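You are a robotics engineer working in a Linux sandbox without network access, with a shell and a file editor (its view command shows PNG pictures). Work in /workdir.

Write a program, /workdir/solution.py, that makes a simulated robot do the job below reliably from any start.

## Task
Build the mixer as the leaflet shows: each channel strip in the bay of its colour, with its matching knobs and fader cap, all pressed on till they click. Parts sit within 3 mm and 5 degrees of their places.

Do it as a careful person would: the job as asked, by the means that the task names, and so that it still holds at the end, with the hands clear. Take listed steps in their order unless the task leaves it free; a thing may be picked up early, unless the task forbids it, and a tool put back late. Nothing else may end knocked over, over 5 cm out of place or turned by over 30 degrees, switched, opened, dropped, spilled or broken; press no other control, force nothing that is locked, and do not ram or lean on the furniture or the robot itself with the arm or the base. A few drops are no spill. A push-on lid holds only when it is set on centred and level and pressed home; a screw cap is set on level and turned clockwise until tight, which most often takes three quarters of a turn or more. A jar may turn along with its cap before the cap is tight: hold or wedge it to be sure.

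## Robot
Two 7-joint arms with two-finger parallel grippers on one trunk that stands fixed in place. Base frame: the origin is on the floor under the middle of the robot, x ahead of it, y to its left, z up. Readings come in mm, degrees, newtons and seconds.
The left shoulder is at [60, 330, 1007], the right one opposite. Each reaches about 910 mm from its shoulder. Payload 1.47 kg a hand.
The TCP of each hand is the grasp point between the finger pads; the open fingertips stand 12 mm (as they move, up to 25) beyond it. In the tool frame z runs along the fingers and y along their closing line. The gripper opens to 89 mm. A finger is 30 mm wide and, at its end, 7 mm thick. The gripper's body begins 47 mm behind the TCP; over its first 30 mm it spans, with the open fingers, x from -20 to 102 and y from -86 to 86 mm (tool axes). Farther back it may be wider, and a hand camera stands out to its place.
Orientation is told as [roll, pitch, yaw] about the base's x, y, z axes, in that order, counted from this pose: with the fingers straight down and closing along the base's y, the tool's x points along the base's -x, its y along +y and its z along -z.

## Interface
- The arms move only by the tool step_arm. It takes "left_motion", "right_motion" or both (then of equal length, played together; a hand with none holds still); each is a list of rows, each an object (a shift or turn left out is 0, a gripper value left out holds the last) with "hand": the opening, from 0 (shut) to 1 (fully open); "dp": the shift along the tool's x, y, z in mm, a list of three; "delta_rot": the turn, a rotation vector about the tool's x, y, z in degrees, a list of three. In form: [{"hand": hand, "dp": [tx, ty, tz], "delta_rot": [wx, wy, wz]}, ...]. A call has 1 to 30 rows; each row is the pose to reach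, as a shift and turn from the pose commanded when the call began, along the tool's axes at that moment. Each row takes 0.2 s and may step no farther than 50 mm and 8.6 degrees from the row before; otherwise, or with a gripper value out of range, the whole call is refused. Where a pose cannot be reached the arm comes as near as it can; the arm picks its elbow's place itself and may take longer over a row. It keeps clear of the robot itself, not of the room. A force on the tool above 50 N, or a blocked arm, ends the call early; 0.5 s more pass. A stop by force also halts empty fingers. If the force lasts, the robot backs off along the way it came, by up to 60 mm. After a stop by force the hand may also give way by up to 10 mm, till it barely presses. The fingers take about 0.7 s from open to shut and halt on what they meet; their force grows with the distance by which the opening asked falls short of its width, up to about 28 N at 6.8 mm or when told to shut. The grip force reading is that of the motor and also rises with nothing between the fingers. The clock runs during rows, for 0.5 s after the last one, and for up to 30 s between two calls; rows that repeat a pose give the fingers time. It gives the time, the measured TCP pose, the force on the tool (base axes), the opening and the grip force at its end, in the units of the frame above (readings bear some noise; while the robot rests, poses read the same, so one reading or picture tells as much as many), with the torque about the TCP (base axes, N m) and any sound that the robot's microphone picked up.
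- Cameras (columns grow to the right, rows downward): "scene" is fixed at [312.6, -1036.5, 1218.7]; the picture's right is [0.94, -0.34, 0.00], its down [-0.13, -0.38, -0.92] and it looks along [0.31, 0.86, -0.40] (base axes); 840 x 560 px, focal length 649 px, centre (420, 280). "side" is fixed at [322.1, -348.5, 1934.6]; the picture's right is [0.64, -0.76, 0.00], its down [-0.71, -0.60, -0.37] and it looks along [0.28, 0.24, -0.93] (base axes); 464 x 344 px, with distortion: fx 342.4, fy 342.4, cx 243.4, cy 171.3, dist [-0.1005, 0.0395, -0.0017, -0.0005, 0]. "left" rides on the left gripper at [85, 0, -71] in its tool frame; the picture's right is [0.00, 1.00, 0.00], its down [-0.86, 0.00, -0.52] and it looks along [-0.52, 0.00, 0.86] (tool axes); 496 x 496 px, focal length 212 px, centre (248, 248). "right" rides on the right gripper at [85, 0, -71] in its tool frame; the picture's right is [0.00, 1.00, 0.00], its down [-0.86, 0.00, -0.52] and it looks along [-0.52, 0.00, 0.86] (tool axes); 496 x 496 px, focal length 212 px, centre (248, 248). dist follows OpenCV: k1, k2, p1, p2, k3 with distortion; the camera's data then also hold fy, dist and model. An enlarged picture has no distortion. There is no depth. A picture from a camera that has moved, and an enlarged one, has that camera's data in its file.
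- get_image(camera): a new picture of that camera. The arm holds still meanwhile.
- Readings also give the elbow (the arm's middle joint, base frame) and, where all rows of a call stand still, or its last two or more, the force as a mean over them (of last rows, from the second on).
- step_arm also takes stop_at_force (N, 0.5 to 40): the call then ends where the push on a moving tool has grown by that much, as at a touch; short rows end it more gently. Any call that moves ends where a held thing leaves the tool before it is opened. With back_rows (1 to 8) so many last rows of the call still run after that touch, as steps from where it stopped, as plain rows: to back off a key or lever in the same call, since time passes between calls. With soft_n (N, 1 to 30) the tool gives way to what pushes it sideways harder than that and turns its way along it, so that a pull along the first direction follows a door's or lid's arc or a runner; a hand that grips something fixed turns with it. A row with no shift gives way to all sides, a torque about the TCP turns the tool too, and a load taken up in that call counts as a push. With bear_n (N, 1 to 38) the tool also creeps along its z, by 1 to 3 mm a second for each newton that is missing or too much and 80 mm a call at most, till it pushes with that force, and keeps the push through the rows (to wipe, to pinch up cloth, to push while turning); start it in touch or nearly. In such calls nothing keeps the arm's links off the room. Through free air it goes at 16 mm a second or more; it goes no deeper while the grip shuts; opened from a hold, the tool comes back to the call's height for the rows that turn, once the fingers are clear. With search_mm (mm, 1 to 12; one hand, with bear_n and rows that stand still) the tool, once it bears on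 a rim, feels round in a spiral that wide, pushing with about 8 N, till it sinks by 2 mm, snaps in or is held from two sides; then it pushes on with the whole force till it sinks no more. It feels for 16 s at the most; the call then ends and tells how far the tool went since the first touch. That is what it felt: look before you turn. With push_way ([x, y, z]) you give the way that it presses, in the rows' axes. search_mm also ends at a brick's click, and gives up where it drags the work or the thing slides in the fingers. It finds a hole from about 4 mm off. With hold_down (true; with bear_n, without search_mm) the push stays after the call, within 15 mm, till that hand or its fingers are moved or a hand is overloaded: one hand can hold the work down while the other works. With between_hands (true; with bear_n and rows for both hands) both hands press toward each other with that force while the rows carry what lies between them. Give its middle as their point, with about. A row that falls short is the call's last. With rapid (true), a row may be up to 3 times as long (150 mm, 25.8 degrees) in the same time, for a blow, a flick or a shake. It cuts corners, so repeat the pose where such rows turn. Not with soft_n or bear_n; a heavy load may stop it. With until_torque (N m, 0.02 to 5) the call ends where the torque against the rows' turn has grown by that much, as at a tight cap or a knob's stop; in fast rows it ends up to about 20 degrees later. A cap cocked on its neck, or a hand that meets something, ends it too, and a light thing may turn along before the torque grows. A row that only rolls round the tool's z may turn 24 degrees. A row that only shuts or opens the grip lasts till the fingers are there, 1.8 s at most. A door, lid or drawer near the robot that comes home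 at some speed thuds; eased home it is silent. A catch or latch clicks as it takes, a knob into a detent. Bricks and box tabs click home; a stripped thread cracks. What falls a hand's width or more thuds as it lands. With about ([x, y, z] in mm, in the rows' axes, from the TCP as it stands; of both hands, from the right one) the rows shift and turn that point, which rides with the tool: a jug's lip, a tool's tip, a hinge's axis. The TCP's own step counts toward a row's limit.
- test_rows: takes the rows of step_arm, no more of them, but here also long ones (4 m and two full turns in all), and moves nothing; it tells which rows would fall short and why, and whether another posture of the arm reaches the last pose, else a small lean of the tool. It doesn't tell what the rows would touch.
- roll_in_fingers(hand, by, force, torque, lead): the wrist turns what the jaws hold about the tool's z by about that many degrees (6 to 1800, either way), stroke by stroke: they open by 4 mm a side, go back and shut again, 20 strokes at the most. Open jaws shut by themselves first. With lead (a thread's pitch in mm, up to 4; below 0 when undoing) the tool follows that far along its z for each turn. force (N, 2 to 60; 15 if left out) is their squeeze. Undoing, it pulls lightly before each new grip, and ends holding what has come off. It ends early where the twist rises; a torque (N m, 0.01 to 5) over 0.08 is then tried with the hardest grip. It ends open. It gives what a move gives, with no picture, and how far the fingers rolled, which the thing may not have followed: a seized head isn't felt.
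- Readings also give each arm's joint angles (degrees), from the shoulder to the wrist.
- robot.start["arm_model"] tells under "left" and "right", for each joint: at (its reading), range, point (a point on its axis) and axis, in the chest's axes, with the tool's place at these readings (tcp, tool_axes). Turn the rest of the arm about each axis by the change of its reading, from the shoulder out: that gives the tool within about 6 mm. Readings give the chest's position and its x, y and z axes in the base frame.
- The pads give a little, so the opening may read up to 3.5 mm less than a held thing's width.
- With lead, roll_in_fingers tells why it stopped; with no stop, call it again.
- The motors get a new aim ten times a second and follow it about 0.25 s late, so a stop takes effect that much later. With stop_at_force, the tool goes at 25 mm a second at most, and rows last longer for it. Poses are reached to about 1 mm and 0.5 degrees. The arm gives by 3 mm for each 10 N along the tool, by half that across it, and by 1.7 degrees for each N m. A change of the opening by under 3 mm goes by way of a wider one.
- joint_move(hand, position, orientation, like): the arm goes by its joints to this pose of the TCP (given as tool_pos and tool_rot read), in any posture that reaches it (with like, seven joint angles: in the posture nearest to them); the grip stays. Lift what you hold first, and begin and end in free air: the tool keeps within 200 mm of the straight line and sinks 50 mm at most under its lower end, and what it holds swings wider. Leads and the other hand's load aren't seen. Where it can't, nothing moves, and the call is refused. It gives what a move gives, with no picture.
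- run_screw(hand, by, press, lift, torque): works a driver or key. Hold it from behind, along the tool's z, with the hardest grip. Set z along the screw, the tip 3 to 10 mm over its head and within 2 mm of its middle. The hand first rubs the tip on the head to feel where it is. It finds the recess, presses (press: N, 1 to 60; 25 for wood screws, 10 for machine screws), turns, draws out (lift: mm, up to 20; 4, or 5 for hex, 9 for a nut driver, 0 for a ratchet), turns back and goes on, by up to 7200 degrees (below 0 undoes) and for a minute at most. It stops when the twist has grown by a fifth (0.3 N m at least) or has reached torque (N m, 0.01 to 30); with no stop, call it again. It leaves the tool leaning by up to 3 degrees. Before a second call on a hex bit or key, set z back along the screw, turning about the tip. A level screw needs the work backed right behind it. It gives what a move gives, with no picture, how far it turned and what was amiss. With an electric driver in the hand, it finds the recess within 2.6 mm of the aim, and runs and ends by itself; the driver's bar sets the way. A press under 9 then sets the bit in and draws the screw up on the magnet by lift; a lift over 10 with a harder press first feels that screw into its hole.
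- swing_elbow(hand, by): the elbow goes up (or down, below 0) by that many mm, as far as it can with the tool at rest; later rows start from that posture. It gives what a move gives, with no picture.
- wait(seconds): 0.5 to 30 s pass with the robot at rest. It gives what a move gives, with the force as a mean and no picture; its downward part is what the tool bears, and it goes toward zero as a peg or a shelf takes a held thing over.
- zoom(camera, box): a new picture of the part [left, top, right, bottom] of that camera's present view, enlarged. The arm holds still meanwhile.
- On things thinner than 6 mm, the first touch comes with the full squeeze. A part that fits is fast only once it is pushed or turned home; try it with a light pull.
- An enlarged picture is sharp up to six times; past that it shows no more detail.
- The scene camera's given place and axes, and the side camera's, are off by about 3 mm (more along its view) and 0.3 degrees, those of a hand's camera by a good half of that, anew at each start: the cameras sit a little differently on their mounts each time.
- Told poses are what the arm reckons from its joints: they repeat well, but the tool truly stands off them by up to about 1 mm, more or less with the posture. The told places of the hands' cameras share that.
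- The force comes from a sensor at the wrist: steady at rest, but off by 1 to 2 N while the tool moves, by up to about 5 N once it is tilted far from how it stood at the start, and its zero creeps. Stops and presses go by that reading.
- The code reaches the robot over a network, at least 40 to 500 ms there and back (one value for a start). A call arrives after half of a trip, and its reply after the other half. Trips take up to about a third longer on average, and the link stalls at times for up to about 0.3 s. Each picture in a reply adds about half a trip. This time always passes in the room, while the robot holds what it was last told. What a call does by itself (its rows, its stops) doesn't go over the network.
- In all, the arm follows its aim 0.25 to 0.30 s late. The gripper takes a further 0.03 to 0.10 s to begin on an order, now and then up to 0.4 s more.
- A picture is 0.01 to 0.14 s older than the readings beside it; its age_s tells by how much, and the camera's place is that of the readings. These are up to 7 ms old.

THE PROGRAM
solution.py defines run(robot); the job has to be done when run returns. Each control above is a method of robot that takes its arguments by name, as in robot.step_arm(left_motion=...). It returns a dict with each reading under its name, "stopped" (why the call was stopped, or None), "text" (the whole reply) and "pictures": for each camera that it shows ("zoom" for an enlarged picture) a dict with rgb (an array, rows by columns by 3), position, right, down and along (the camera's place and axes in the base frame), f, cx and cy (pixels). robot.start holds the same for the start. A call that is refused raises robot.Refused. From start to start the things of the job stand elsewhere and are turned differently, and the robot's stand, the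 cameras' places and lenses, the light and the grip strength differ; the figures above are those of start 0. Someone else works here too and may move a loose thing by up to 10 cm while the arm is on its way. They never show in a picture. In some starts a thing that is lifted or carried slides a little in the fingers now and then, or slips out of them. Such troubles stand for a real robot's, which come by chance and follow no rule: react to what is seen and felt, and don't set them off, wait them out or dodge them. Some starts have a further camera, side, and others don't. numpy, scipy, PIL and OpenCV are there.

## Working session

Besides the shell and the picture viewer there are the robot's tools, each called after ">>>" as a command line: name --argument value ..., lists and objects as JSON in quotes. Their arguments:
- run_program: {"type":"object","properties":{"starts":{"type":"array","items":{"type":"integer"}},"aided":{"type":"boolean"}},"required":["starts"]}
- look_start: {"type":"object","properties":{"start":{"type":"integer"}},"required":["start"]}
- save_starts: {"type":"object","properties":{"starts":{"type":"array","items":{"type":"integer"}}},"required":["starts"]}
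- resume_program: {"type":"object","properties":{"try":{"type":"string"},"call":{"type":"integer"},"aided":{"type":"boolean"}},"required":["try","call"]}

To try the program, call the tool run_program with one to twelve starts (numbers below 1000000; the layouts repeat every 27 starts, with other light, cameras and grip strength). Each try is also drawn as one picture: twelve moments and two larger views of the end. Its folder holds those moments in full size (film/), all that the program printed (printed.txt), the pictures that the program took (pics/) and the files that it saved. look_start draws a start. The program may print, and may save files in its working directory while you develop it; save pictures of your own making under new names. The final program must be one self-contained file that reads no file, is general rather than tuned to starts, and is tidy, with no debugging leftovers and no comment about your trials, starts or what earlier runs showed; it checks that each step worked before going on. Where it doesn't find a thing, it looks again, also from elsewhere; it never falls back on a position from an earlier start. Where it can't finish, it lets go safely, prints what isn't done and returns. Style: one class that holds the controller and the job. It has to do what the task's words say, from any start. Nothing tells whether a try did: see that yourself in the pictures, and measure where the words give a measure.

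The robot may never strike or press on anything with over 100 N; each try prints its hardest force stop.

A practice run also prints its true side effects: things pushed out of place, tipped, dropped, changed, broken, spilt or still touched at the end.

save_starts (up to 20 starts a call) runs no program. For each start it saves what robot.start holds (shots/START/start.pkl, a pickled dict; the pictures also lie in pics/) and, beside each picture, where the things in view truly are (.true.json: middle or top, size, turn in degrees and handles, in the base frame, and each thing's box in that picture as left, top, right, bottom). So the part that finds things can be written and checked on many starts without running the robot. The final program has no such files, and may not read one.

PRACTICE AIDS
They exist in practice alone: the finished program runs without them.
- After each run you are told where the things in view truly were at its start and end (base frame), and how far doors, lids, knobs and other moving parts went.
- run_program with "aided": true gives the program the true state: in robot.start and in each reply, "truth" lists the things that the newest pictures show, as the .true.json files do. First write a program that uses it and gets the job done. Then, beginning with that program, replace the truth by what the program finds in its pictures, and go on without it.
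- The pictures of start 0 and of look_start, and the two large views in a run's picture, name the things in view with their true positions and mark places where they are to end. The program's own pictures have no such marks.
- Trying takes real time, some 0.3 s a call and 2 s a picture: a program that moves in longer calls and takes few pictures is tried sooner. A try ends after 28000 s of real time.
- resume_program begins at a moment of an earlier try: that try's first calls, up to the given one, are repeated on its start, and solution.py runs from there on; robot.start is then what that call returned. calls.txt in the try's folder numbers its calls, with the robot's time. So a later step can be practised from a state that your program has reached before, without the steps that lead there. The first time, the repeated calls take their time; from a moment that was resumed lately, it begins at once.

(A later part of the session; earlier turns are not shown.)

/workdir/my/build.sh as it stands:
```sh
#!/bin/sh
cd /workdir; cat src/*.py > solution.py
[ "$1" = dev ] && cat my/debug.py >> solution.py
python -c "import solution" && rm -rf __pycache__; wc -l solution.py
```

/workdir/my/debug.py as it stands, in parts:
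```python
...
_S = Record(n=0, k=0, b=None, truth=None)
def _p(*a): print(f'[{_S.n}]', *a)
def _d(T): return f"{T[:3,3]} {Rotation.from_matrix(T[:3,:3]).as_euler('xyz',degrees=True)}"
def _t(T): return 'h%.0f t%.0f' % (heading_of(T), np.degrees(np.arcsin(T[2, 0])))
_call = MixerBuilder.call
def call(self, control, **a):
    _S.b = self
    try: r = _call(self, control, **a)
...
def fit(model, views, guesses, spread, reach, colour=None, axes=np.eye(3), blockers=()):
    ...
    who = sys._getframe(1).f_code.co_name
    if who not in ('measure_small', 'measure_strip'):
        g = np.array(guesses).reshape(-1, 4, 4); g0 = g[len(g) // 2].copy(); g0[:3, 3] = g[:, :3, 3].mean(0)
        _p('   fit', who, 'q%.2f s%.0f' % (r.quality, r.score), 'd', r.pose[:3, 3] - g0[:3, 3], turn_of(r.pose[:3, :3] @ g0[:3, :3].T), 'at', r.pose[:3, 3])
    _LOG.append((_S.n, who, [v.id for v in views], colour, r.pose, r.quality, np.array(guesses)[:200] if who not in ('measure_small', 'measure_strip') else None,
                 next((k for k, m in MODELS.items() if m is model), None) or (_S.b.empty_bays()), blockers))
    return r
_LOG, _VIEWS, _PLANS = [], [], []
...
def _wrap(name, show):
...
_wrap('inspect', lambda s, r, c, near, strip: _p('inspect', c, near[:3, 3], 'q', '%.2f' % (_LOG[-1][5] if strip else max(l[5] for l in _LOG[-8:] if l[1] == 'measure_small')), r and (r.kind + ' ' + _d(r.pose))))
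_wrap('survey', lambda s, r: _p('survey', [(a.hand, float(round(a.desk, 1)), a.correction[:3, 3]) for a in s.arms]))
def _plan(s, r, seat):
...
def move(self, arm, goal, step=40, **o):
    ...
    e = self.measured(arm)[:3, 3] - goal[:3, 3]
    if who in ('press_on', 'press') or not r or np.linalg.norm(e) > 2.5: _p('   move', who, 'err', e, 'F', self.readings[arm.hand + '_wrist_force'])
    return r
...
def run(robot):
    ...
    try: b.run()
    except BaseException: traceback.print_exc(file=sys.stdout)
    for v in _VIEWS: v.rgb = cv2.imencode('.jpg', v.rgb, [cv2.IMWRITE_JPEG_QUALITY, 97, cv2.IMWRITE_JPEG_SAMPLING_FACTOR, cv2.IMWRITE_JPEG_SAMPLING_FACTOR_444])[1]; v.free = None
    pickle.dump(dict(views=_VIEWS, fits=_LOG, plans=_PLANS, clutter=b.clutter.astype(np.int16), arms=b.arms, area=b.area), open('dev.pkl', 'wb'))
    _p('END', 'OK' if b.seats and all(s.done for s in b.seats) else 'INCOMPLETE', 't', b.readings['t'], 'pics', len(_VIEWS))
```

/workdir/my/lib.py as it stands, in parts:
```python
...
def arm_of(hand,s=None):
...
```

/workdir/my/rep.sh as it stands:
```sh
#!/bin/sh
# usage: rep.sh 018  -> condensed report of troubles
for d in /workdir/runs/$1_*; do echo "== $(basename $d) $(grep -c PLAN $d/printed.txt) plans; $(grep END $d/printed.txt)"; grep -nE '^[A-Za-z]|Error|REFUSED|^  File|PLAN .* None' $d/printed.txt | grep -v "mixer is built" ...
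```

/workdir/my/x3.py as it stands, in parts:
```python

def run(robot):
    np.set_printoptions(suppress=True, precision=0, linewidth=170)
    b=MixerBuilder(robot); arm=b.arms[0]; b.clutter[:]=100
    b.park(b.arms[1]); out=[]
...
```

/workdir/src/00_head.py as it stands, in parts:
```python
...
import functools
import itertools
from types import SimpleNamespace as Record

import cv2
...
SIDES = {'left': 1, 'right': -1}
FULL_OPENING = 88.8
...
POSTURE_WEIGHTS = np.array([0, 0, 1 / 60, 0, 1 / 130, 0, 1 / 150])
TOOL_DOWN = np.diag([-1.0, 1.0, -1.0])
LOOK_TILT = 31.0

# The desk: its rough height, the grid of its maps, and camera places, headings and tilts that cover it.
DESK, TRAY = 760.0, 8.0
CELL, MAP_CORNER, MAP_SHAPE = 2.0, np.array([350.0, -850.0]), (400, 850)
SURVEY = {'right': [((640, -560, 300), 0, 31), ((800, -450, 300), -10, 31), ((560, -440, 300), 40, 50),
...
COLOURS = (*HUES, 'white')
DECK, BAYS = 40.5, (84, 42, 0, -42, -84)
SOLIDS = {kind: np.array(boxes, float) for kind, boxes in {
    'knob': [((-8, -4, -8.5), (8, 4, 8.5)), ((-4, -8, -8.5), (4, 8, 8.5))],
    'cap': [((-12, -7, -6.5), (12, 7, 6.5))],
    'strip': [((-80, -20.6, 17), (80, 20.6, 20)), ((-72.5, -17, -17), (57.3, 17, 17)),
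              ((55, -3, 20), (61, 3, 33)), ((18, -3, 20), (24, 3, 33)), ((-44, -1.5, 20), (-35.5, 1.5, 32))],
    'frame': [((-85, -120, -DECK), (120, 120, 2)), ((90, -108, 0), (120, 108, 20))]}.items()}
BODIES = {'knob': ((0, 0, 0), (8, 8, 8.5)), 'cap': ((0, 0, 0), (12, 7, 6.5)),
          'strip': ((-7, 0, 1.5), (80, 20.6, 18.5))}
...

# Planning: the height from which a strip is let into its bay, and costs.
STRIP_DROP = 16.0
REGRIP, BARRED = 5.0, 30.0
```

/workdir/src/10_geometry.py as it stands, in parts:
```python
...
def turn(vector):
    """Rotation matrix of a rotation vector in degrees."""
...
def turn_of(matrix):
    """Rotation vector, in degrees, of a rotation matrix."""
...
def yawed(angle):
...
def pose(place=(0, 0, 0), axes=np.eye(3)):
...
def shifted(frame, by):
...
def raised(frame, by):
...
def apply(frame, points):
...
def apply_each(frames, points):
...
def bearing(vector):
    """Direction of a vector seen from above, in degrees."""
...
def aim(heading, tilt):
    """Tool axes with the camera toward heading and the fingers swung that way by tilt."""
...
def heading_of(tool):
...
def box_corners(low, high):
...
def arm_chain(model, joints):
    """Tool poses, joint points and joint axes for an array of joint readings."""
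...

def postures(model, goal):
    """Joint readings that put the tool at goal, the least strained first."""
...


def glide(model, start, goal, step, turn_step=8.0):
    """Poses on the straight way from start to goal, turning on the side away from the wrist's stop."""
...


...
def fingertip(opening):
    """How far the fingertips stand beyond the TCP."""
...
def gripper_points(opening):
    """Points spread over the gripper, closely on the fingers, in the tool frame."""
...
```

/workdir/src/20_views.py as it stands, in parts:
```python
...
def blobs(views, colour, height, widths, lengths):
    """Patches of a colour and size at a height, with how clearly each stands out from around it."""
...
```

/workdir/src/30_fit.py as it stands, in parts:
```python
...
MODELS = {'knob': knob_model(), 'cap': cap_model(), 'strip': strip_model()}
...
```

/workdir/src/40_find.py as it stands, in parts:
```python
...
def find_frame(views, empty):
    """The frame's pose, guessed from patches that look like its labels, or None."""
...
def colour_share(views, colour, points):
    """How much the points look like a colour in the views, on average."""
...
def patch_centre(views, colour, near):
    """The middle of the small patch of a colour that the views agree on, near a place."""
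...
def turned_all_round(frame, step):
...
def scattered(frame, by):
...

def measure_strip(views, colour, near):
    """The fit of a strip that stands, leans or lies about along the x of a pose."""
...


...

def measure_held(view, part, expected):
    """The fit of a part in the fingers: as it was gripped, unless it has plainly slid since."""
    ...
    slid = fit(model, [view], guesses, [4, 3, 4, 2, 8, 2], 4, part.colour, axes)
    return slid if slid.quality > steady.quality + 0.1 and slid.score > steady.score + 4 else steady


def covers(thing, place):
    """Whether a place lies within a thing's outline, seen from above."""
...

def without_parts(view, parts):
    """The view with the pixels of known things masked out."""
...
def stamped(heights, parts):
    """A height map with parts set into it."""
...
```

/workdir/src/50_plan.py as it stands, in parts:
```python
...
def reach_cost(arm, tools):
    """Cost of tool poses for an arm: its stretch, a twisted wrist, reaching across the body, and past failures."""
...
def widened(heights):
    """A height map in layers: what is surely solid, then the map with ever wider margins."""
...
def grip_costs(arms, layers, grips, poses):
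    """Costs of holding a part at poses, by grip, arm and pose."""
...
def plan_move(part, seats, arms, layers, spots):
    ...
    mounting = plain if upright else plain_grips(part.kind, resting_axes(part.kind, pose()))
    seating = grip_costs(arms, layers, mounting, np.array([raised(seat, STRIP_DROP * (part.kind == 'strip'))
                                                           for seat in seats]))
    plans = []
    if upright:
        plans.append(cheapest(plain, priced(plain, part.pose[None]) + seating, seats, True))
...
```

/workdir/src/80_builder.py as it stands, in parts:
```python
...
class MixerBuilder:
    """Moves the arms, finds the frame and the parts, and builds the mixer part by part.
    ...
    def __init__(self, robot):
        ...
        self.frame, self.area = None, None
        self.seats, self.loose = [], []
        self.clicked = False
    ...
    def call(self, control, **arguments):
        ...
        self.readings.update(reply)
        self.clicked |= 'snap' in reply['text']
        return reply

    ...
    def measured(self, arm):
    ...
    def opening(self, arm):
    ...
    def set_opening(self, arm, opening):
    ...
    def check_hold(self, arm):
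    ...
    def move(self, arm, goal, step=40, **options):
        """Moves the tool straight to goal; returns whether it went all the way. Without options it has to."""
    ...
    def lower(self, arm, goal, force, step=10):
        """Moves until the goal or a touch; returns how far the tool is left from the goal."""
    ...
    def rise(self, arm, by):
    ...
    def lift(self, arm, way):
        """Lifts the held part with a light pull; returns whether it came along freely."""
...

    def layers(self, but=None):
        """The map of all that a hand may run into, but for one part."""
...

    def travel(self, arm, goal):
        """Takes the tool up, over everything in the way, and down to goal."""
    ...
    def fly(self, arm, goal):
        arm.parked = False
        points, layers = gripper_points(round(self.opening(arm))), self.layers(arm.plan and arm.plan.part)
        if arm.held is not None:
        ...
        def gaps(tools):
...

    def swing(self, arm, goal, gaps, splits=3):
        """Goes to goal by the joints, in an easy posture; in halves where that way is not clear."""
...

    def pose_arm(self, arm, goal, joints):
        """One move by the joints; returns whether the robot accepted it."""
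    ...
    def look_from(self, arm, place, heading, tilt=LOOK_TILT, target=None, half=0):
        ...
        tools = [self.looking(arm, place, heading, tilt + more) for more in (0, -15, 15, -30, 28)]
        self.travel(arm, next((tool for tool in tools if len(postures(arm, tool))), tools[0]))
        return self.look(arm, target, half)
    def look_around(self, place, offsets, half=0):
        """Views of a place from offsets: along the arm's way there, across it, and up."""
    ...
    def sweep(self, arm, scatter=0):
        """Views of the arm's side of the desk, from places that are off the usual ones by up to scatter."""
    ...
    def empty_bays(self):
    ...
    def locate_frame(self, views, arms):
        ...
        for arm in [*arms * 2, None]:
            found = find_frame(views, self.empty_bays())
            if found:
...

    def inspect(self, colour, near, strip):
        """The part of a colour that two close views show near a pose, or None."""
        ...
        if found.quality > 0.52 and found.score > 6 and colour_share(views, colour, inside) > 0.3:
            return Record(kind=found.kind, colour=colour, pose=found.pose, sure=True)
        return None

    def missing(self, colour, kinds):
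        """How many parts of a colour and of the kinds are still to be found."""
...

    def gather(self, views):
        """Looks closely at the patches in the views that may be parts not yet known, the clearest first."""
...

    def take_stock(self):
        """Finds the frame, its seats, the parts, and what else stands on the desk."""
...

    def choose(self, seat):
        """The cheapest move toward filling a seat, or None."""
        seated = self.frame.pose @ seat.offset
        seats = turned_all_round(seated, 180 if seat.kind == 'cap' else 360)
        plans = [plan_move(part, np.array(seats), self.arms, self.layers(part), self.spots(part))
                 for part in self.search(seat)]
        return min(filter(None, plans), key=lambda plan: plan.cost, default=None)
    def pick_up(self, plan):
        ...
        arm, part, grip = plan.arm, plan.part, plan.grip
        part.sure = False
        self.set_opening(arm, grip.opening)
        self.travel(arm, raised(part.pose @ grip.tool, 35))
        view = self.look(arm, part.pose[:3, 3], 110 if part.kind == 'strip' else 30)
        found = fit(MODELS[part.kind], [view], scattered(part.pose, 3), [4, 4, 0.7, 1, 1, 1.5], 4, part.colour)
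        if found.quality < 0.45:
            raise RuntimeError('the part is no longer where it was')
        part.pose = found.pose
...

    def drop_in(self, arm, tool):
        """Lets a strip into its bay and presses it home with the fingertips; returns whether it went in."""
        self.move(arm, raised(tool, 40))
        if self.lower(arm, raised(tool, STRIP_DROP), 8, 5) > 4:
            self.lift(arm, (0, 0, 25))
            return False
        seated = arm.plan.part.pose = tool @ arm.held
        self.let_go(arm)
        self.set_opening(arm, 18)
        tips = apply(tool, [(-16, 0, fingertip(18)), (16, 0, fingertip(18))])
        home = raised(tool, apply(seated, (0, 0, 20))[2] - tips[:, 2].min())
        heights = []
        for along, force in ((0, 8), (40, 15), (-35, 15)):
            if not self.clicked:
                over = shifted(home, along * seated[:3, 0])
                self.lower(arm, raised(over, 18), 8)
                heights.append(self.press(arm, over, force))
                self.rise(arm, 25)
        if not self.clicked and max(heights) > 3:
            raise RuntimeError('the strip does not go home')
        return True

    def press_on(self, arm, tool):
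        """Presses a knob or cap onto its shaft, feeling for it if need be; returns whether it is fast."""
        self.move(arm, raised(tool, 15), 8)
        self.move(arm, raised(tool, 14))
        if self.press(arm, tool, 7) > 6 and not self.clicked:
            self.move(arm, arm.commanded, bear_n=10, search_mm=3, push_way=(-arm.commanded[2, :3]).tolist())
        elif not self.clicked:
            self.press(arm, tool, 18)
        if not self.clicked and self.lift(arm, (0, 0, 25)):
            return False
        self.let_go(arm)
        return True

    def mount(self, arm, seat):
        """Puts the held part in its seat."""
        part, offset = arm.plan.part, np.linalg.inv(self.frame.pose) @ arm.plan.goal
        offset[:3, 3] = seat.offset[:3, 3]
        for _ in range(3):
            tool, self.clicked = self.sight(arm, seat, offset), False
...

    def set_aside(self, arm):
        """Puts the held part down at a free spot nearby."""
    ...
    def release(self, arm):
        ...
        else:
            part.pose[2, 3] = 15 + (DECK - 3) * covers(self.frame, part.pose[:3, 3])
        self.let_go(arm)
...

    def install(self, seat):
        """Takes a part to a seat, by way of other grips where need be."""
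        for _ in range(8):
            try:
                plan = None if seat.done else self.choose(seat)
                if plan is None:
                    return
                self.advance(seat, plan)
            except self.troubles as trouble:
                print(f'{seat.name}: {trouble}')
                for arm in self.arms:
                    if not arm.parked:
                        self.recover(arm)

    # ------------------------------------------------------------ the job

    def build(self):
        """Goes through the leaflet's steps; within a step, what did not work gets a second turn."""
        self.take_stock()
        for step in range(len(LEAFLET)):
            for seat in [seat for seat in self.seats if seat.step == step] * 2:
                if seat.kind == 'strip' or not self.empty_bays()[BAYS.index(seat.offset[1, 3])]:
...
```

View /workdir/my/o.png

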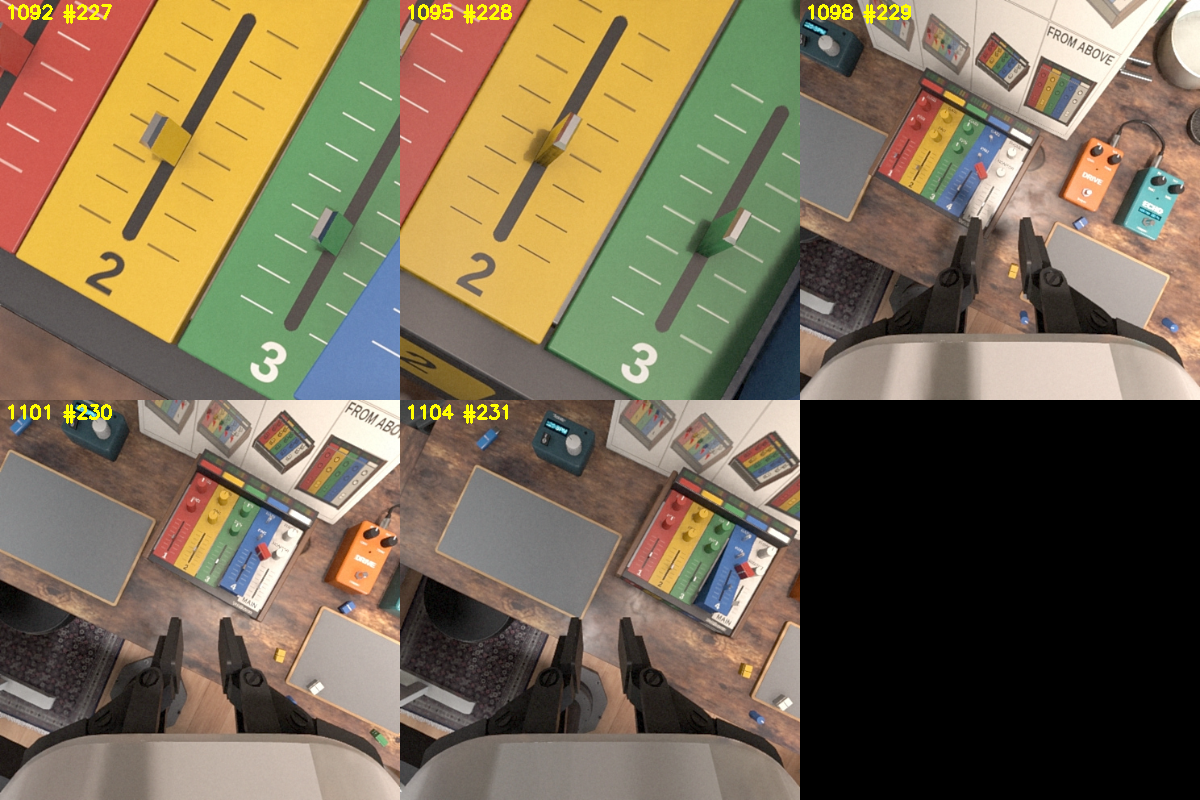

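```bash
cd /workdir && grep -n -B6 -A3 "pop" runs/018_*/printed.txt runs/01[3-7]_*/printed.txt | grep -v "fit \|inspect" | sed 's/runs.01//; s/printed.txt//' | cut -c1-190 | head -50; grep -ho "heard: [a-z, ]*" runs/018_*/printed.txt | sort | uniq -c
```

```text
8_start270/-176-[657]    move press_on err [ 0.4 -0.  -0.1] F [1.6, -0.8, 1.0]
8_start270/-177-[658]    move press_on err [ 0.3  0.2 -0.1] F [2.0, -0.9, 1.2]
8_start270/-178-[659]    step_arm stopped in row 12 (right hand): TOUCH |  F [1.4, -1.0, 2.0] w 14.1
8_start270/-179-[659]    move press err [-0.1  0.6  8.4] F [1.4, -1.0, 2.0]
8_start270/:180:[660]    step_arm stopped in row 7 (right hand): TOUCH | heard: snap, pop F [1.3, -1.7, 2.2] w 14.1
8_start270/-181-[660]    move press err [-0.3  0.9 17.7] F [1.3, -1.7, 2.2]
8_start270/-182-[662] PLAN yellow fader cap t 1115.1 right [ 664.3 -629.9    6.4] h-24 t30 open 26 sw 0 -> SEAT h-0 t30 cost 0.0
--
8_start270/-187-[677]    move press_on err [-0.2 -0.2  0.2] F [1.2, -0.7, 1.2]
8_start270/-188-[678]    move press_on err [-0.1 -0.2  0.3] F [1.4, -1.0, 1.3]
8_start270/-189-[679]    step_arm stopped in row 11 (right hand): TOUCH |  F [1.7, -0.9, 2.2] w 14.1
8_start270/-190-[679]    move press err [-0.1  0.8  9.3] F [1.7, -0.9, 2.2]
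8_start270/:191:[680]    step_arm stopped in row 10 (right hand): TOUCH | heard: snap, pop F [0.6, -1.4, 2.3] w 14.1
8_start270/-192-[680]    move press err [-0.1  1.1 18.7] F [0.6, -1.4, 2.3]
8_start270/-193-[682] PLAN green fader cap t 1149.1 right [ 609.9 -399.9   14.7] h-65 t30 open 26 sw 0 -> SEAT h-0 t30 cost 0.0
--
8_start270/-220-[736]    move press_on err [0.2 0.1 0.3] F [1.8, -1.1, 1.2]
8_start270/-221-[737]    move press_on err [0.2 0.  0.4] F [1.9, -1.1, 1.5]
8_start270/-222-[738]    step_arm stopped in row 10 (right hand): TOUCH |  F [1.0, -1.7, 3.0] w 14.1
8_start270/-223-[738]    move press err [ 0.8 -0.3 10.3] F [1.0, -1.7, 3.0]
8_start270/:224:[739]    step_arm stopped in row 6 (right hand): TOUCH | heard: snap, pop F [1.8, -1.4, 2.3] w 14.1
8_start270/-225-[739]    move press err [ 0.2  0.  19.8] F [1.8, -1.4, 2.3]
8_start270/-226-The mixer is built.
8_start270/-227-[745] END OK t 1258.4 pics 112
--
8_start271/-183-[646]    move press_on err [-0.2  0.2  0.1] F [-0.3, -0.6, -0.5]
8_start271/-184-[647]    move press_on err [-0.2  0.2  0.2] F [-0.2, -0.8, -0.3]
8_start271/-185-[648]    step_arm stopped in row 11 (right hand): TOUCH |  F [-0.6, -1.0, 1.0] w 14.1
8_start271/-186-[648]    move press err [-0.3 -0.2  9. ] F [-0.6, -1.0, 1.0]
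8_start271/:187:[649]    step_arm stopped in row 9 (right hand): TOUCH | heard: snap, pop F [-2.8, -1.6, 1.0] w 14.1
8_start271/-188-[649]    move press err [-0.1  0.  18.4] F [-2.8, -1.6, 1.0]
8_start271/-189-[651] PLAN green fader cap t 977.0 right [ 582.6 -588.3    6.5] h57 t29 open 26 sw 0 -> SEAT h0 t30 cost 0.9
--
8_start271/-231-[739]    move press_on err [-0.  -0.5  0.3] F [-0.7, -0.7, -0.5]
8_start271/-232-[740]    move press_on err [-0.  -0.7  0.4] F [-0.5, -0.7, -0.4]
8_start271/-233-[741]    step_arm stopped in row 5 (right hand): TOUCH |  F [-1.0, -0.6, 0.4] w 14.1
8_start271/-234-[741]    move press err [ 0.5  0.8 20.4] F [-1.0, -0.6, 0.4]
8_start271/-235-[742]    step_arm stopped in row 3 (right hand): it sank and bears again, or is held from two sides; the commanded pose is now the measured one | the right tool went since th
8_start271/-236-[742]    move press_on err [-1.2 -2.4 -9. ] F [0.2, -1.6, -1.6]
8_start271/:237:[743]    step_arm  | heard: pop F [-0.7, -0.8, -0.6] w 26.4
8_start271/-238-[744] PLAN white fader cap t 1125.1 right [ 602.8 -249.2    6.6] h-8 t42 open 36 sw 0 -> SEAT h90 t30 cost 1.1
--
8_start275/-167-[627]    move press_on err [-0.4 -0.4  0.4] F [0.9, 0.4, 0.4]
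8_start275/-168-[628]    move press_on err [ 0.8 -0.  -0.3] F [1.0, 0.4, 0.3]
8_start275/-169-[629]    step_arm stopped in row 9 (right hand): TOUCH |  F [0.9, 0.5, 1.0] w 13.9
8_start275/-170-[629]    move press err [-0.   0.4 12.6] F [0.9, 0.5, 1.0]
8_start275/:171:[630]    step_arm stopped in row 9 (right hand): TOUCH | heard: snap, pop F [0.2, -0.3, 1.2] w 13.9
8_start275/-172-[630]    move press err [-0.2  0.6 22. ] F [0.2, -0.3, 1.2]
8_start275/-173-[632] PLAN yellow fader cap t 950.4 right [ 830.5 -472.2    6.8] h27 t31 open 30 sw 0 -> SEAT h90 t30 cost 5.6
--
      2 heard: pop 
     91 heard: snap 
      8 heard: snap, pop 
```

```bash
cd /workdir && cp -r src my/src_018 && python - <<'E'
import re
def sub(path, old, new, count=1):
    s=open(path).read(); assert s.count(old)>=1, (path, old); assert count!=1 or s.count(old)==1, (path, old, s.count(old)); open(path,'w').write(s.replace(old,new))
def between(path, start, end, new):
    s=open(path).read(); a=s.index(start); b=s.index(end,a); open(path,'w').write(s[:a]+new+s[b:])
G='src/10_geometry.py'
between(G,'def postures(','def glide(','''def solve(model, goals, joints, easing):
    """Joint readings that put the tool at the goals, found from given ones, and whether each gets there.

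    The first easing steps also draw them toward the easy posture."""
    for step in range(easing + 10):
        tools, points, axes = arm_chain(model, joints)
        twist = np.radians(turn_of(goals[..., :3, :3] @ tools[:, :3, :3].transpose(0, 2, 1)))
        error = np.hstack([goals[..., :3, 3] - tools[:, :3, 3], 200 * twist])
        levers = np.cross(axes, tools[:, None, :3, 3] - points)
        jacobian = np.radians(np.concatenate([levers, 200 * axes], 2)).transpose(0, 2, 1)
        ease = -joints * (POSTURE_WEIGHTS / POSTURE_WEIGHTS.max()) ** 2 * (0.6 if step < easing else 0)
        wanted = error[..., None] - jacobian @ ease[..., None]
        back = jacobian.transpose(0, 2, 1)
        change = ease + (back @ np.linalg.solve(jacobian @ back + 0.02 * np.eye(6), wanted))[..., 0]
        change /= np.maximum(1, np.abs(change).max(1, keepdims=True) / 20)
        joints = np.clip(joints + change, model.limits[:, 0] + 10, model.limits[:, 1] - 10)
    return joints, np.linalg.norm(error, axis=1) < 1


def postures(model, goal):
    """The different joint readings that put the tool at goal, the least strained first."""
    out = bearing(goal[:3, 3] - model.points[0]) * model.axes[0][2]
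    seeds = [[out, 25, 0, 100, forearm, 40, wrist] for forearm in (-100, 0, 100) for wrist in (-120, 0, 120)]
    joints, reached = solve(model, goal, np.array(seeds, float), 35)
    found = []
    for posture in sorted(joints[reached], key=strain):
        if all(np.abs(posture - other).max() > 20 for other in found):
            found.append(posture)
    return found


def route(model, start, end, stride, arch):
    """Postures from start to end, about stride apart, with the tool on a line that is bowed up by arch."""
    shares = np.linspace(0, 1, int(np.abs(end - start).max() // stride) + 2)[:, None]
    stages = start + shares * (end - start)
    tools = arm_chain(model, stages)[0]
    tools[:, :3, 3] = np.linspace(*tools[[0, -1], :3, 3], len(tools)) + np.sin(np.pi * shares) * [0, 0, arch]
    return solve(model, tools, stages, 0)[0]


''')
B='src/80_builder.py'
between(B,'    def swing(','    def pose_arm(','''    def swing(self, arm, goal, gaps):
        """Goes to goal by the joints, in an easy posture, on the first way that is clear and is accepted."""
        ends = postures(arm, goal)
        if not ends:
            raise RuntimeError(f'the place is out of the {arm.hand} arm\\'s reach')
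        for end, (stride, arch) in itertools.product(ends, ((360 if arm.held is None else 50, 0), (35, 15), (25, 45))):
            stages = route(arm, np.array(self.readings[arm.hand + '_joint angles']), end, stride, arch)
            tools = arm_chain(arm, np.linspace(stages[:-1], stages[1:], 25, axis=1).reshape(-1, 7))[0]
            astray = tools[:, :3, 3] - np.linspace(*tools[[0, -1], :3, 3], len(tools))
            if gaps(tools).min() > 6 and np.linalg.norm(astray, axis=1).max() < 120:
                goals = [*arm_chain(arm, stages)[0][1:-1], goal]
                if all(self.pose_arm(arm, *stage) for stage in zip(goals, stages[1:])):
                    return
        self.move(arm, goal)

''')
sub(B,"if len(postures(arm, tool)))","if postures(arm, tool))")
sub(B,"""        self.clicked |= 'snap' in reply['text']
""","""        for sound in re.findall(r'\\b(?:snap|pop)\\b', reply['text']):
            self.clicked = sound == 'snap'
""")
sub('src/00_head.py',"import itertools\n","import itertools\nimport re\n")
sub(B,"            found = find_frame(views, self.empty_bays())","            found = views and find_frame(views, self.empty_bays())")
F='src/40_find.py'
sub(F,"""    return slid if slid.quality > steady.quality + 0.1 and slid.score > steady.score + 4 else steady
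""","""    plain = part.kind == 'strip' or slid.quality > steady.quality + 0.1
    return slid if plain and slid.score > steady.score + 3 else steady
""")
D='my/debug.py'
sub(D,"def _p(*a): print(f'[{_S.n}]', *a)","""_F = []
def _p(*a):
    if not _F: _F.append(open('log.txt', 'w'))
    _print(f'[{_S.n}]', *a, file=_F[0], flush=True)
import builtins; _print = builtins.print
def print(*a): _p('!!', *a)""")
sub(D,"except BaseException: traceback.print_exc(file=sys.stdout)","except BaseException: _p('!!', traceback.format_exc())")
sub(D,"    _p('END', 'OK' if","    _print('OK' if b.seats and all(s.done for s in b.seats) else 'INCOMPLETE')\n    _p('END', 'OK' if")
open('my/rep.sh','w').write('''#!/bin/sh
for d in /workdir/runs/$1_*; do echo "== $(basename $d) $(grep -c PLAN $d/log.txt) plans; $(grep END $d/log.txt)"; grep -E '!!|Error|REFUSED|^  File|PLAN .* None|pop' $d/log.txt | grep -v "mixer is built" | cut -c1-${3:-150} | head -${2:-8}; done
''')
E
cat > my/t13.py <<'E'
from lib import *
# replay all swings of the dev runs offline: which route is taken
import collections
arms={h:arm_of(h) for h in SIDES}; rng=np.random.default_rng(1); C=collections.Counter()
def rnd(a):
    while True:
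        T=pose((rng.uniform(520,840),a.side*rng.uniform(-150,600),rng.uniform(70,130)),aim(rng.uniform(-180,180),rng.choice([-15,0,15,30,30,38,45,55])))
        if reach_cost(a,T[None])[0]<5: return T
t0=time.time()
for k in range(150):
    a=arms['left' if k%2 else 'right']; A,Bp=rnd(a),rnd(a); Bp[2,3]=A[2,3]
    pa,pb=postures(a,A),postures(a,Bp)
    if not pa or not pb: C['noposture']+=1; print('nopost',a.hand,(A if not pa else Bp)[:3,3],heading_of(A if not pa else Bp)); continue
    pts=gripper_points(14); low=lambda T: apply_each(T,pts)[...,2].min(1)
    floor=min(low(np.array([A,*glide(a,A,Bp,20)])))-18
    for held in(0,1):
        for (i,end),(stride,arch) in itertools.product(enumerate(pb),((50 if held else 360,0),(35,15),(25,45))):
            st=route(a,pa[0],end,stride,arch); T=arm_chain(a,np.linspace(st[:-1],st[1:],25,axis=1).reshape(-1,7))[0]
            if low(T).min()-floor>6 and np.linalg.norm(T[:,:3,3]-np.linspace(*T[[0,-1],:3,3],len(T)),axis=1).max()<120: C[held,i,stride]+=1; C['maxstep',held]=max(C['maxstep',held],np.abs(np.diff(st,axis=0)).max().round()); break
        else: C[held,'none']+=1; print('none',a.hand,A[:3,3],heading_of(A),pa[0],Bp[:3,3],heading_of(Bp),pb)
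print(C,time.time()-t0)
E
cd my && python t13.py
```

```text
Counter({('maxstep', 0): np.float64(255.0), (1, 0, 50): 135, ('maxstep', 1): np.float64(97.0), (0, 0, 360): 82, (0, 0, 35): 64, (1, 0, 35): 10, (1, 0, 25): 5, (0, 0, 25): 4}) 4.396996974945068
```

```bash
cd /workdir && cat > my/ed.py <<'E'
def sub(path, old, new, count=1):
    path='/workdir/'+path; s=open(path).read(); assert s.count(old)>=1, (path, old); assert count!=1 or s.count(old)==1, (path, old, s.count(old)); open(path,'w').write(s.replace(old,new))
def between(path, start, end, new):
    path='/workdir/'+path; s=open(path).read(); a=s.index(start); b=s.index(end,a); open(path,'w').write(s[:a]+new+s[b:])
H,G,V,T,F,P,B=['src/'+n+'.py' for n in ('00_head','10_geometry','20_views','30_fit','40_find','50_plan','80_builder')]; D='my/debug.py'
E
cd my && python - <<'E'
from ed import *
sub(B,"itertools.product(ends, ((360 if arm.held is None else 50, 0), (35, 15), (25, 45))):","itertools.product(ends, ROUTES if arm.held is None else ROUTES[2:]):")
sub(H,"LOOK_TILT = 31.0\n","""LOOK_TILT = 31.0

# Ways for a move by the joints: their greatest change in a stage, and how far the path is bowed up.
ROUTES = ((360, 0), (100, 10), (50, 0), (35, 15), (25, 45))
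""")
sub(H,"""# Planning: the height from which a strip is let into its bay, and costs.
STRIP_DROP = 16.0
""","""# Pressing home with the fingertips: their opening, and for each push its x on the part and its force.
PUSHES = {'strip': (18, ((-10, 8), (30, 15), (-45, 15), (-10, 25))),
          'knob': (0, ((0, 12), (0, 24))), 'cap': (0, ((0, 14), (0, 24)))}

# Planning: the height from which a strip is let into its bay, and costs.
STRIP_DROP = 16.0
""")
between(B,"    def drop_in(","    def set_aside(",'''    def drop_in(self, arm, tool):
        """Lets a strip down into its bay; returns whether it went in."""
        self.move(arm, raised(tool, 40))
        return self.lower(arm, raised(tool, STRIP_DROP), 4, 4) < 4

    def put_on(self, arm, tool):
        """Presses a knob or cap onto its shaft, feeling for it if need be; returns whether it went on."""
        self.move(arm, raised(tool, 15), 8)
        self.move(arm, raised(tool, 14))
        if self.press(arm, tool, 7) > 5 and not self.clicked:
            self.move(arm, arm.commanded, bear_n=10, search_mm=3, push_way=(-arm.commanded[2, :3]).tolist())
        return self.clicked or self.measured(arm)[2, 3] - tool[2, 3] < 5

    def pushing(self, seat, axes, along=0):
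        """The tool pose whose fingertips rest on a seated part, some way along it."""
        top = apply(self.frame.pose @ seat.offset, (along, 0, TOPS[seat.kind]))
        tips = [axes @ (x, 0, fingertip(PUSHES[seat.kind][0])) for x in (-16, 16)]
        return pose(top - min(tips, key=lambda tip: tip[2]), axes)

    def push_home(self, arm, seat, part):
        """Presses the part that rests in a seat with the fingertips until it has clicked."""
        (opening, pushes), axes, heights = PUSHES[seat.kind], arm.commanded[:3, :3], []
        part.sure, part.pushed = False, True
        for along, force in pushes:
            if not self.clicked:
                home = self.pushing(seat, axes, along)
                self.set_opening(arm, opening)
                self.lower(arm, raised(home, 18), 8)
                heights.append(self.press(arm, home, force))
                self.rise(arm, 25)
        if not self.clicked and np.abs(heights).max() > 2.5:
            raise RuntimeError('the part does not click home')
        self.loose, seat.done = [other for other in self.loose if other is not part], True

    def mount(self, arm, seat):
        """Puts the held part in its seat."""
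        part, offset = arm.plan.part, np.linalg.inv(self.frame.pose) @ arm.plan.goal
        offset[:3, 3] = seat.offset[:3, 3]
        for _ in range(3):
            tool, self.clicked = self.sight(arm, seat, offset), False
            if (self.drop_in if seat.kind == 'strip' else self.put_on)(arm, tool) or not self.lift(arm, (0, 0, 25)):
                part.pose = tool @ arm.held
                self.let_go(arm)
                return self.push_home(arm, seat, part)
        raise RuntimeError('the part does not go into its seat')

    def finish(self, seat, part):
        """Presses home a part that is found resting in its seat."""
        tools = np.array([raised(self.pushing(seat, self.frame.pose[:3, :3] @ aim(0, tilt)), 35) for tilt in (30, 45)])
        costs = np.array([reach_cost(arm, tools) for arm in self.arms])
        arm, tool = np.unravel_index(costs.argmin(), costs.shape)
        self.set_opening(self.arms[arm], PUSHES[seat.kind][0])
        self.travel(self.arms[arm], tools[tool])
        self.clicked = False
        self.push_home(self.arms[arm], seat, part)

''')
sub(H,"BODIES = {","TOPS = {'knob': 8.5, 'cap': 6.5, 'strip': 20.0}\nBODIES = {")
sub(B,"return Record(kind=found.kind, colour=colour, pose=found.pose, sure=True)","return Record(kind=found.kind, colour=colour, pose=found.pose, sure=True, pushed=False)")
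E
cd ..; sed -n '/def review/,/def take_stock/p' src/80_builder.py | head -5
```

```text
    def review(self, part):
        """Measures a part anew where it is thought to be; if it is not there, looks for it round about."""
        part.sure = True
        seen = self.inspect(part.colour, part.pose, part.kind == 'strip')
        self.loose = [other for other in self.loose if other is not part]
```

```bash
cd /workdir/my && python - <<'E'
from ed import *
sub(B,", sure=True, pushed=False)",", sure=True)")
sub(B,"        part.sure, part.pushed = False, True\n","        part.sure = False\n")
between(B,"    def layers(","    def travel(",'''    def seated(self):
        return [Record(kind=seat.kind, colour=seat.colour, pose=self.frame.pose @ seat.offset)
                for seat in self.seats if seat.done]

    def layers(self, but=None, wary=False):
        """The map of all that a hand may run into, but for one part; if wary, with room for a strip that is lost."""
        things = [self.frame, *self.seated(), *self.loose] if self.frame else []
        if wary and any(self.missing(colour, ['strip']) > 0 for colour in COLOURS):
            things.append(Record(kind='frame', pose=raised(self.frame.pose, 45)))
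        return widened(stamped(self.clutter, [thing for thing in things if thing is not but]))

''')
sub(B,"self.layers(arm.plan and arm.plan.part)","self.layers(arm.plan and arm.plan.part, wary=True)")
between(B,"    def inspect(","    def missing(",'''    def contrast(self, colour, place):
        """The colour that sets a part off at a place: none, if it lies on the strip of its own colour."""
        own = [thing for thing in self.seated() if (thing.kind, thing.colour) == ('strip', colour)]
        return None if any(covers(thing, place, 6) for thing in own) else colour

    def inspect(self, colour, near, strip):
        """Takes note of the loose part of a colour that two close views show near a pose, if there is one."""
        height, half, measure = (265, 110, measure_strip) if strip else (225, 45, measure_small)
        views = self.look_around(near[:3, 3], [(-70, -100, height), (-70, 100, height)], half)
        found = measure(views, self.contrast(colour, near[:3, 3]), near, [(self.frame.pose, SOLIDS['frame'])])
        inside = apply(found.pose, box_corners((-3, -3, -3), (3, 3, 3)) + [0, 0, 17 * strip])
        known = [thing for thing in (*self.loose, *self.seated()) if (thing.kind == 'strip') == strip]
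        if (found.quality > 0.52 and found.score > 6 and colour_share(views, colour, inside) > 0.3
                and not any(thing.colour == colour and covers(thing, found.pose[:3, 3]) for thing in known)):
            self.loose.append(Record(kind=found.kind, colour=colour, pose=found.pose, sure=True))

''')
between(B,"    def gather(","    def take_stock(",'''    def patches(self, views, colour, strip):
        """Patches on the desk and on the mixer that may be parts not yet known: new and clear ones first."""
        height, *sizes = (38, (25, 65), (115, 190)) if strip else (14, (7, 26), (9, 36))
        views = [without_parts(view, [part for part in self.loose if part.colour == colour]) for view in views]
        inward = np.linalg.inv(self.frame.pose)
        found = [patch for patch in blobs(views, colour, height, *sizes) if not covers(self.frame, patch.place)
                 and -280 < apply(inward, patch.place)[0] < 170 and abs(patch.place[1]) < 720]
        found += [patch for patch in blobs(views, colour, height + DECK - 12 * strip, *sizes)
                  if np.all(np.abs(apply(inward, patch.place)[:2]) < (85, 130)) and self.area]
        return sorted(found, key=lambda patch: (sum(np.linalg.norm(patch.place - place) < 12 for place in self.tried),
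                                                -patch.clarity))

    def gather(self, views):
        """Looks closely at the patches in the views until all parts are known."""
        for strip, colour in itertools.product((True, False), COLOURS):
            kinds = ['strip'] if strip else ['knob', 'cap']
            for patch in self.patches(views, colour, strip)[:5] if self.missing(colour, kinds) > 0 else []:
                self.inspect(colour, pose(patch.place - [0, 0, 14 * strip], yawed(patch.yaw)), strip)
                if self.missing(colour, kinds) <= 0:
                    break
                self.tried.append(patch.place)

    def comb(self, kind, colour):
        """Looks for a knob or cap that lies on the strip of its own colour."""
        for plate in [thing.pose for thing in self.seated() if (thing.kind, thing.colour) == ('strip', colour)]:
            views = self.look_around(apply(plate, (0, 0, 28)), [(-60, -90, 240), (-60, 90, 240)], 90)
            taken = [thing.pose[:3, 3] for thing in self.seated() if thing.kind != 'strip']
            self.inspect(colour, scan_plate(views, kind, plate, taken).pose, False)

    def review(self, part):
        """Measures a part anew where it is thought to be; if it is not there, looks for it round about."""
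        self.loose = [other for other in self.loose if other is not part]
        self.inspect(part.colour, part.pose, part.kind == 'strip')
        if self.missing(part.colour, [part.kind]) > 0:
            self.gather(self.look_around(part.pose[:3, 3] * [1, 1, 0], [(-40, -130, 310), (-70, 0, 310), (-40, 130, 310)]))
        if self.missing(part.colour, [part.kind]) > 0 and covers(self.frame, part.pose[:3, 3], 40):
            self.comb(part.kind, part.colour)

    def search(self, seat):
        """The loose parts that belong in a seat; where none is known, the desk is searched again."""
        for part in [part for part in self.loose if not part.sure]:
            self.review(part)
        for arm in [*self.arms[::1 if seat.kind == 'strip' else -1] * 2, None]:
            parts = [part for part in self.loose if (part.kind, part.colour) == (seat.kind, seat.colour)]
            if parts or not arm:
                return parts
            self.gather(self.sweep(arm, 50))

''')
sub(B,"self.seats, self.loose = [], []","self.seats, self.loose, self.tried = [], [], []")
sub(B,"""    def choose(self, seat):
        \"\"\"The cheapest move toward filling a seat, or None.\"\"\"""","""    def choose(self, seat, parts):
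        \"\"\"The cheapest move of one of the parts toward filling a seat, or None.\"\"\"""")
sub(B,"""self.spots(part))
                 for part in self.search(seat)]""","""self.spots(part)) for part in parts]""")
sub(B,"""        found = fit(MODELS[part.kind], [view], scattered(part.pose, 3), [4, 4, 0.7, 1, 1, 1.5], 4, part.colour)
""","""        found = fit(MODELS[part.kind], [view], scattered(part.pose, 3), [4, 4, 0.7, 1, 1, 1.5], 4,
                    self.contrast(part.colour, part.pose[:3, 3]), blockers=[(self.frame.pose, SOLIDS['frame'])])
""")
sub(B,"part.pose[2, 3] = 15 + (DECK - 3) * covers(self.frame, part.pose[:3, 3])","part.pose[2, 3] = BODIES[part.kind][1][2] + 4 + DECK * covers(self.frame, part.pose[:3, 3])")
between(B,"    def install(","    # ------------------------------------------------------------ the job",'''    def install(self, seat):
        """Takes a part to a seat, by way of other grips where need be."""
        pressed = False
        for _ in range(10):
            try:
                parts = [] if seat.done else self.search(seat)
                resting = [part for part in parts if rests_in(part, self.frame.pose @ seat.offset)]
                if resting and not pressed:
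                    pressed = True
                    self.finish(seat, resting[0])
                elif plan := self.choose(seat, parts):
                    self.advance(seat, plan)
                else:
                    return
            except self.troubles as trouble:
                print(f'{seat.name}: {trouble}')
                for arm in self.arms:
                    if not arm.parked:
                        self.recover(arm)

''')
between(F,"def measure_strip(","def measure_held(",'''def measure_strip(views, colour, near, blockers):
    """The fit of a strip that stands, leans or lies about along the x of a pose."""
    match = functools.partial(fit, MODELS['strip'], views, colour=colour, blockers=blockers)
    level = pose(near[:3, 3], yawed(bearing(near[:3, 0])))
    tips = [(0, 0, 0), (0, 8, 0), (0, -8, 0), (20, 0, 0), (-20, 0, 0), (85, 0, 0), (-85, 0, 0)]
    shifts = list(itertools.product((-8, 8), (-8, 0, 8), (-5, 5)))
    fits = [match([level @ pose(shift, yawed(yaw) @ turn(tip)) for shift in shifts], [15, 15, 10, 15, 15, 15], 14)
            for tip in tips for yaw in (0, 180)]
    best = max(fits, key=lambda found: found.score)
    guesses = [scattered(turned, 2) for turned in turned_all_round(best.pose, 180)]
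    return Record(kind='strip', **vars(match(guesses, [4] * 6, 4)))


def lying_about(kind, centre, coarse=1):
    """Poses of a knob or cap in all the ways in which it may rest around a centre."""
    return [turned @ pose(axes=turn(tip)) for tip, step in RESTING[kind].items()
            for turned in turned_all_round(pose(centre), step * coarse)]


def measure_small(views, colour, near, blockers):
    """The fit of a knob or of a cap, whichever is better, in any posture near a pose."""
    centre = patch_centre(views, colour, near[:3, 3]) if colour else near[:3, 3]
    fits = []
    for kind in RESTING:
        match = functools.partial(fit, MODELS[kind], views, colour=colour, blockers=blockers)
        rough = match([lying_about(kind, centre + [0, 0, up]) for up in (-4, 1)], [5, 5, 6, 25, 25, 25], 6)
        for flip in (0, 180):
            found = match(rough.pose @ pose(axes=turn([flip, 0, 0])), [3, 3, 3, 25, 25, 25], 3)
            if kind == 'knob':
                found = match(turned_all_round(found.pose, 10), [1, 1, 1, 8, 8, 15], 1)
            fits.append(Record(kind=kind, **vars(found)))
    return max(fits, key=lambda found: found.score)


def scan_plate(views, kind, strip, taken):
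    """The best fit of a knob or cap anywhere on a strip's plate, away from the places that are taken."""
    fits = []
    for x in range(-72, 80, 7):
        centres = [apply(strip, (x, y, 28)) for y in range(-21, 22, 7)]
        guesses = [lying_about(kind, centre, 2) for centre in centres
                   if all(np.linalg.norm(centre - place) > 13 for place in taken)]
        fits.append(fit(MODELS[kind], views, guesses, [4, 4, 3, 12, 12, 15], 4))
    return max(fits, key=lambda found: found.score)


''')
between(F,"def covers(","def without_parts(",'''def covers(thing, place, margin=0):
    """Whether a place lies within a thing's outline, seen from above."""
    corners = apply(thing.pose, np.vstack([box_corners(*box) for box in SOLIDS[thing.kind]]))
    return cv2.pointPolygonTest(cv2.convexHull(corners[:, :2].astype(np.float32)), place[:2].tolist(), True) > -margin


def rests_in(part, seat):
    """Whether a part sits in a seat, though not yet down in it."""
    own = np.linalg.inv(seat) @ part.pose
    along = {'strip': own[0, 0], 'cap': abs(own[0, 0]), 'knob': 1}[part.kind]
    return np.linalg.norm(own[:2, 3]) < 3.5 and own[2, 3] < TOPS[part.kind] + 2 and min(own[2, 2], along) > 0.97


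''')
sub(H,"TOPS = {","""RESTING = {'knob': {(0, 0, 0): 360, (180, 0, 0): 360, (0, 90, 0): 15, (0, 25, 0): 45},
           'cap': dict.fromkeys([(0, 0, 0), (180, 0, 0), (90, 0, 0), (0, 90, 0), (0, 25, 0), (25, 0, 0)], 15)}
TOPS = {""")
sub(P,"""    seating = grip_costs(arms, layers, mounting, np.array([raised(seat, STRIP_DROP * (part.kind == 'strip'))
                                                           for seat in seats]))
""","""    seating = grip_costs(arms, layers, mounting, np.array([raised(seat, STRIP_DROP * (part.kind == 'strip'))
                                                           for seat in seats]))
    seating += np.array([5.0 * (part.kind == 'cap' and grip.width > 20) for grip in mounting])[:, None, None]
""")
E
cd .. && grep -n "inspect\|_plan\|choose" my/debug.py | cut -c1-120; cat my/reg.py
```

```text
49:_wrap('inspect', lambda s, r, c, near, strip: _p('inspect', c, near[:3, 3], 'q', '%.2f' % (_LOG[-1][5] if strip else 
51:def _plan(s, r, seat):
54:_wrap('choose', _plan)
from lib import *
rng=np.random.default_rng(1); R={}
for r,V,t,P,col in pairs():
    if 'strip' in t['name']: f=measure_strip(V,col,pose(P+rng.normal(0,3,3)-[0,0,8],yawed(t['yaw']+90+rng.normal(0,3))))
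    else: f=measure_small(V,col,pose(P+rng.normal(0,3,3)+[0,0,5]))
    ok=f.kind in t['name']; e=np.linalg.norm((f.pose[:3,3]-P)[:2]); dy=wrap(bearing(f.pose[:3,0])-t['yaw']-90)
    if f.kind=='cap': dy=wrap(2*dy)/2
    R.setdefault(f.kind,[]).append(f.quality)
    cs=colour_share(V,col,apply(f.pose,box_points((-3,-3,-3),(3,3,3),3)+[0,0,17*(f.kind=='strip')]))
    if not ok or f.quality<0.68 or lean(f.pose[:3,2])>8 or abs(dy)>4 or cs<0.6: print(r,col,t['name'],f.kind,'q%.2f s%.0f e%.1f dy%.0f lean %.0f cs %.2f'%(f.quality,f.score,e,dy,lean(f.pose[:3,2]),cs),'low %.1f'%apply(f.pose,solid_points(f.kind,5))[:,2].min())
for k,v in R.items(): print(k,len(v),np.percentile(v,[0,10,50,100]))
```

```bash
cd /workdir/my && python - <<'E'
from ed import *
sub(B,"""        known = [thing for thing in (*self.loose, *self.seated()) if (thing.kind == 'strip') == strip]
""","""        known = self.loose + [thing for thing in self.seated() if thing.kind != 'strip']
""")
sub(B,"not any(thing.colour == colour and covers(thing, found.pose[:3, 3]) for thing in known)","not any(covers(thing, found.pose[:3, 3]) for thing in known)")
sub(B,"""        found += [patch for patch in blobs(views, colour, height + DECK - 12 * strip, *sizes)
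                  if np.all(np.abs(apply(inward, patch.place)[:2]) < (85, 130)) and self.area]
""","""        if strip or self.seated():
            found += [patch for patch in blobs(views, colour, height + DECK - 12 * strip, *sizes)
                      if np.all(np.abs(apply(inward, patch.place)[:2]) < (85, 130))]
""")
between(D,"_wrap('inspect'","_wrap('survey'","""_inspect = MixerBuilder.inspect
def inspect(self, c, near, strip):
    n = len(self.loose); _inspect(self, c, near, strip); r = self.loose[-1] if len(self.loose) > n else None
    _p('inspect', c, near[:3, 3], 'q', '%.2f' % (_LOG[-1][5] if strip else max(l[5] for l in _LOG[-8:] if l[1] == 'measure_small')), r and (r.kind + ' ' + _d(r.pose)))
MixerBuilder.inspect = inspect
""")
sub(D,"def _plan(s, r, seat):\n","def _plan(s, r, seat, parts):\n    if seat.done: return\n")
sub(D,"if who not in ('measure_small', 'measure_strip'):\n","if who not in ('measure_small', 'measure_strip', 'scan_plate'):\n")
sub(D,"if who not in ('measure_small', 'measure_strip') else None","if who not in ('measure_small', 'measure_strip', 'scan_plate') else None")
sub(D,"if who in ('press_on', 'press') or","if who in ('put_on', 'press') or")
sub(D,"def run(robot):\n    b = MixerBuilder(robot)\n",'''_sight = MixerBuilder.sight
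def sight(self, arm, seat, offset):
    R = _S.stress
    if R is not None and seat.name not in _S.dropped and R.random() < (_S.p_strip if seat.kind == 'strip' else 0.45):
        _S.dropped.add(seat.name)
        st = seat.kind == 'strip'; d = np.array([R.uniform(-25, 25), R.uniform(-60, 60), 0]) * (R.random() < 0.7)
        h = shifted(offset, d + [0, 0, 58 if st else 34]); h[1, 3] = np.clip(h[1, 3], -90, 90)
        self.travel(arm, self.frame.pose @ h @ np.linalg.inv(arm.held))
        v = arm.commanded[:3, :3].T @ (yawed(R.uniform(0, 360)) @ [R.uniform(0, 8), 0, 0])
        w = (self.opening(arm) + 10) / FULL_OPENING
        self.call('step_arm', **{arm.hand + '_motion': [{'dp': (v * k).tolist(), 'hand': w} for k in (1, 2, 3, 3)]})
        arm.commanded = self.measured(arm); self.set_opening(arm, 0)
        _p('!! STRESS drop', seat.name, h[:3, 3]); self.check_hold(arm)
    return _sight(self, arm, seat, offset)
MixerBuilder.sight = sight
STRESS = {}
def run(robot):
    key = round(float(np.sum(robot.start['pictures']['scene']['position'])), 1)
    _S.stress, _S.dropped = (np.random.default_rng(int(abs(key) * 10)) if key in STRESS else None), set(); _S.p_strip = STRESS.get(key, 0)
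    b = MixerBuilder(robot)
''')
sub('my/reg.py',"rng.normal(0,3))))","rng.normal(0,3))),())")
sub('my/reg.py',"+[0,0,5]))","+[0,0,5]),())")
E
cd .. && sh my/build.sh dev && cd my && timeout 550 python reg.py | tail -12
```

```text
1582 solution.py
1_start50 green mixer knob knob q0.66 s12 e3.0 dy91 lean 90 cs 1.00 low -1.5
11_start7 yellow mixer knob knob q0.80 s21 e2.0 dy89 lean 90 cs 1.00 low -1.4
11_start7 green fader cap cap q0.77 s19 e1.1 dy-0 lean 90 cs 0.99 low -0.0
1_start80 yellow channel strip strip q0.74 s42 e1.9 dy-1 lean 8 cs 1.00 low -0.3
1_start80 yellow mixer knob knob q0.84 s21 e2.2 dy-89 lean 89 cs 1.00 low -0.8
1_start80 green mixer knob knob q0.67 s14 e3.1 dy88 lean 89 cs 1.00 low -1.0
1_start80 yellow fader cap cap q0.83 s22 e2.7 dy1 lean 27 cs 1.00 low 0.4
1_start85 blue fader cap cap q0.76 s19 e1.7 dy4 lean 22 cs 0.94 low -0.1
1_start94 blue mixer knob knob q0.79 s20 e2.1 dy-90 lean 90 cs 1.00 low -1.3
strip 26 [0.71 0.72 0.74 0.81]
cap 26 [0.75 0.77 0.85 0.94]
knob 65 [0.66 0.81 0.92 0.96]
```

>>> save_starts --starts '[303,307,313,318]'

```text
shots/303: start.pkl, pics/000_scene.true.json, pics/000_right.true.json, pics/000_left.true.json, pics/000_side.true.json
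shots/307: start.pkl, pics/000_scene.true.json, pics/000_right.true.json, pics/000_left.true.json, pics/000_side.true.json
shots/313: start.pkl, pics/000_scene.true.json, pics/000_right.true.json, pics/000_left.true.json, pics/000_side.true.json
shots/318: start.pkl, pics/000_scene.true.json, pics/000_right.true.json, pics/000_left.true.json, pics/000_side.true.json
```

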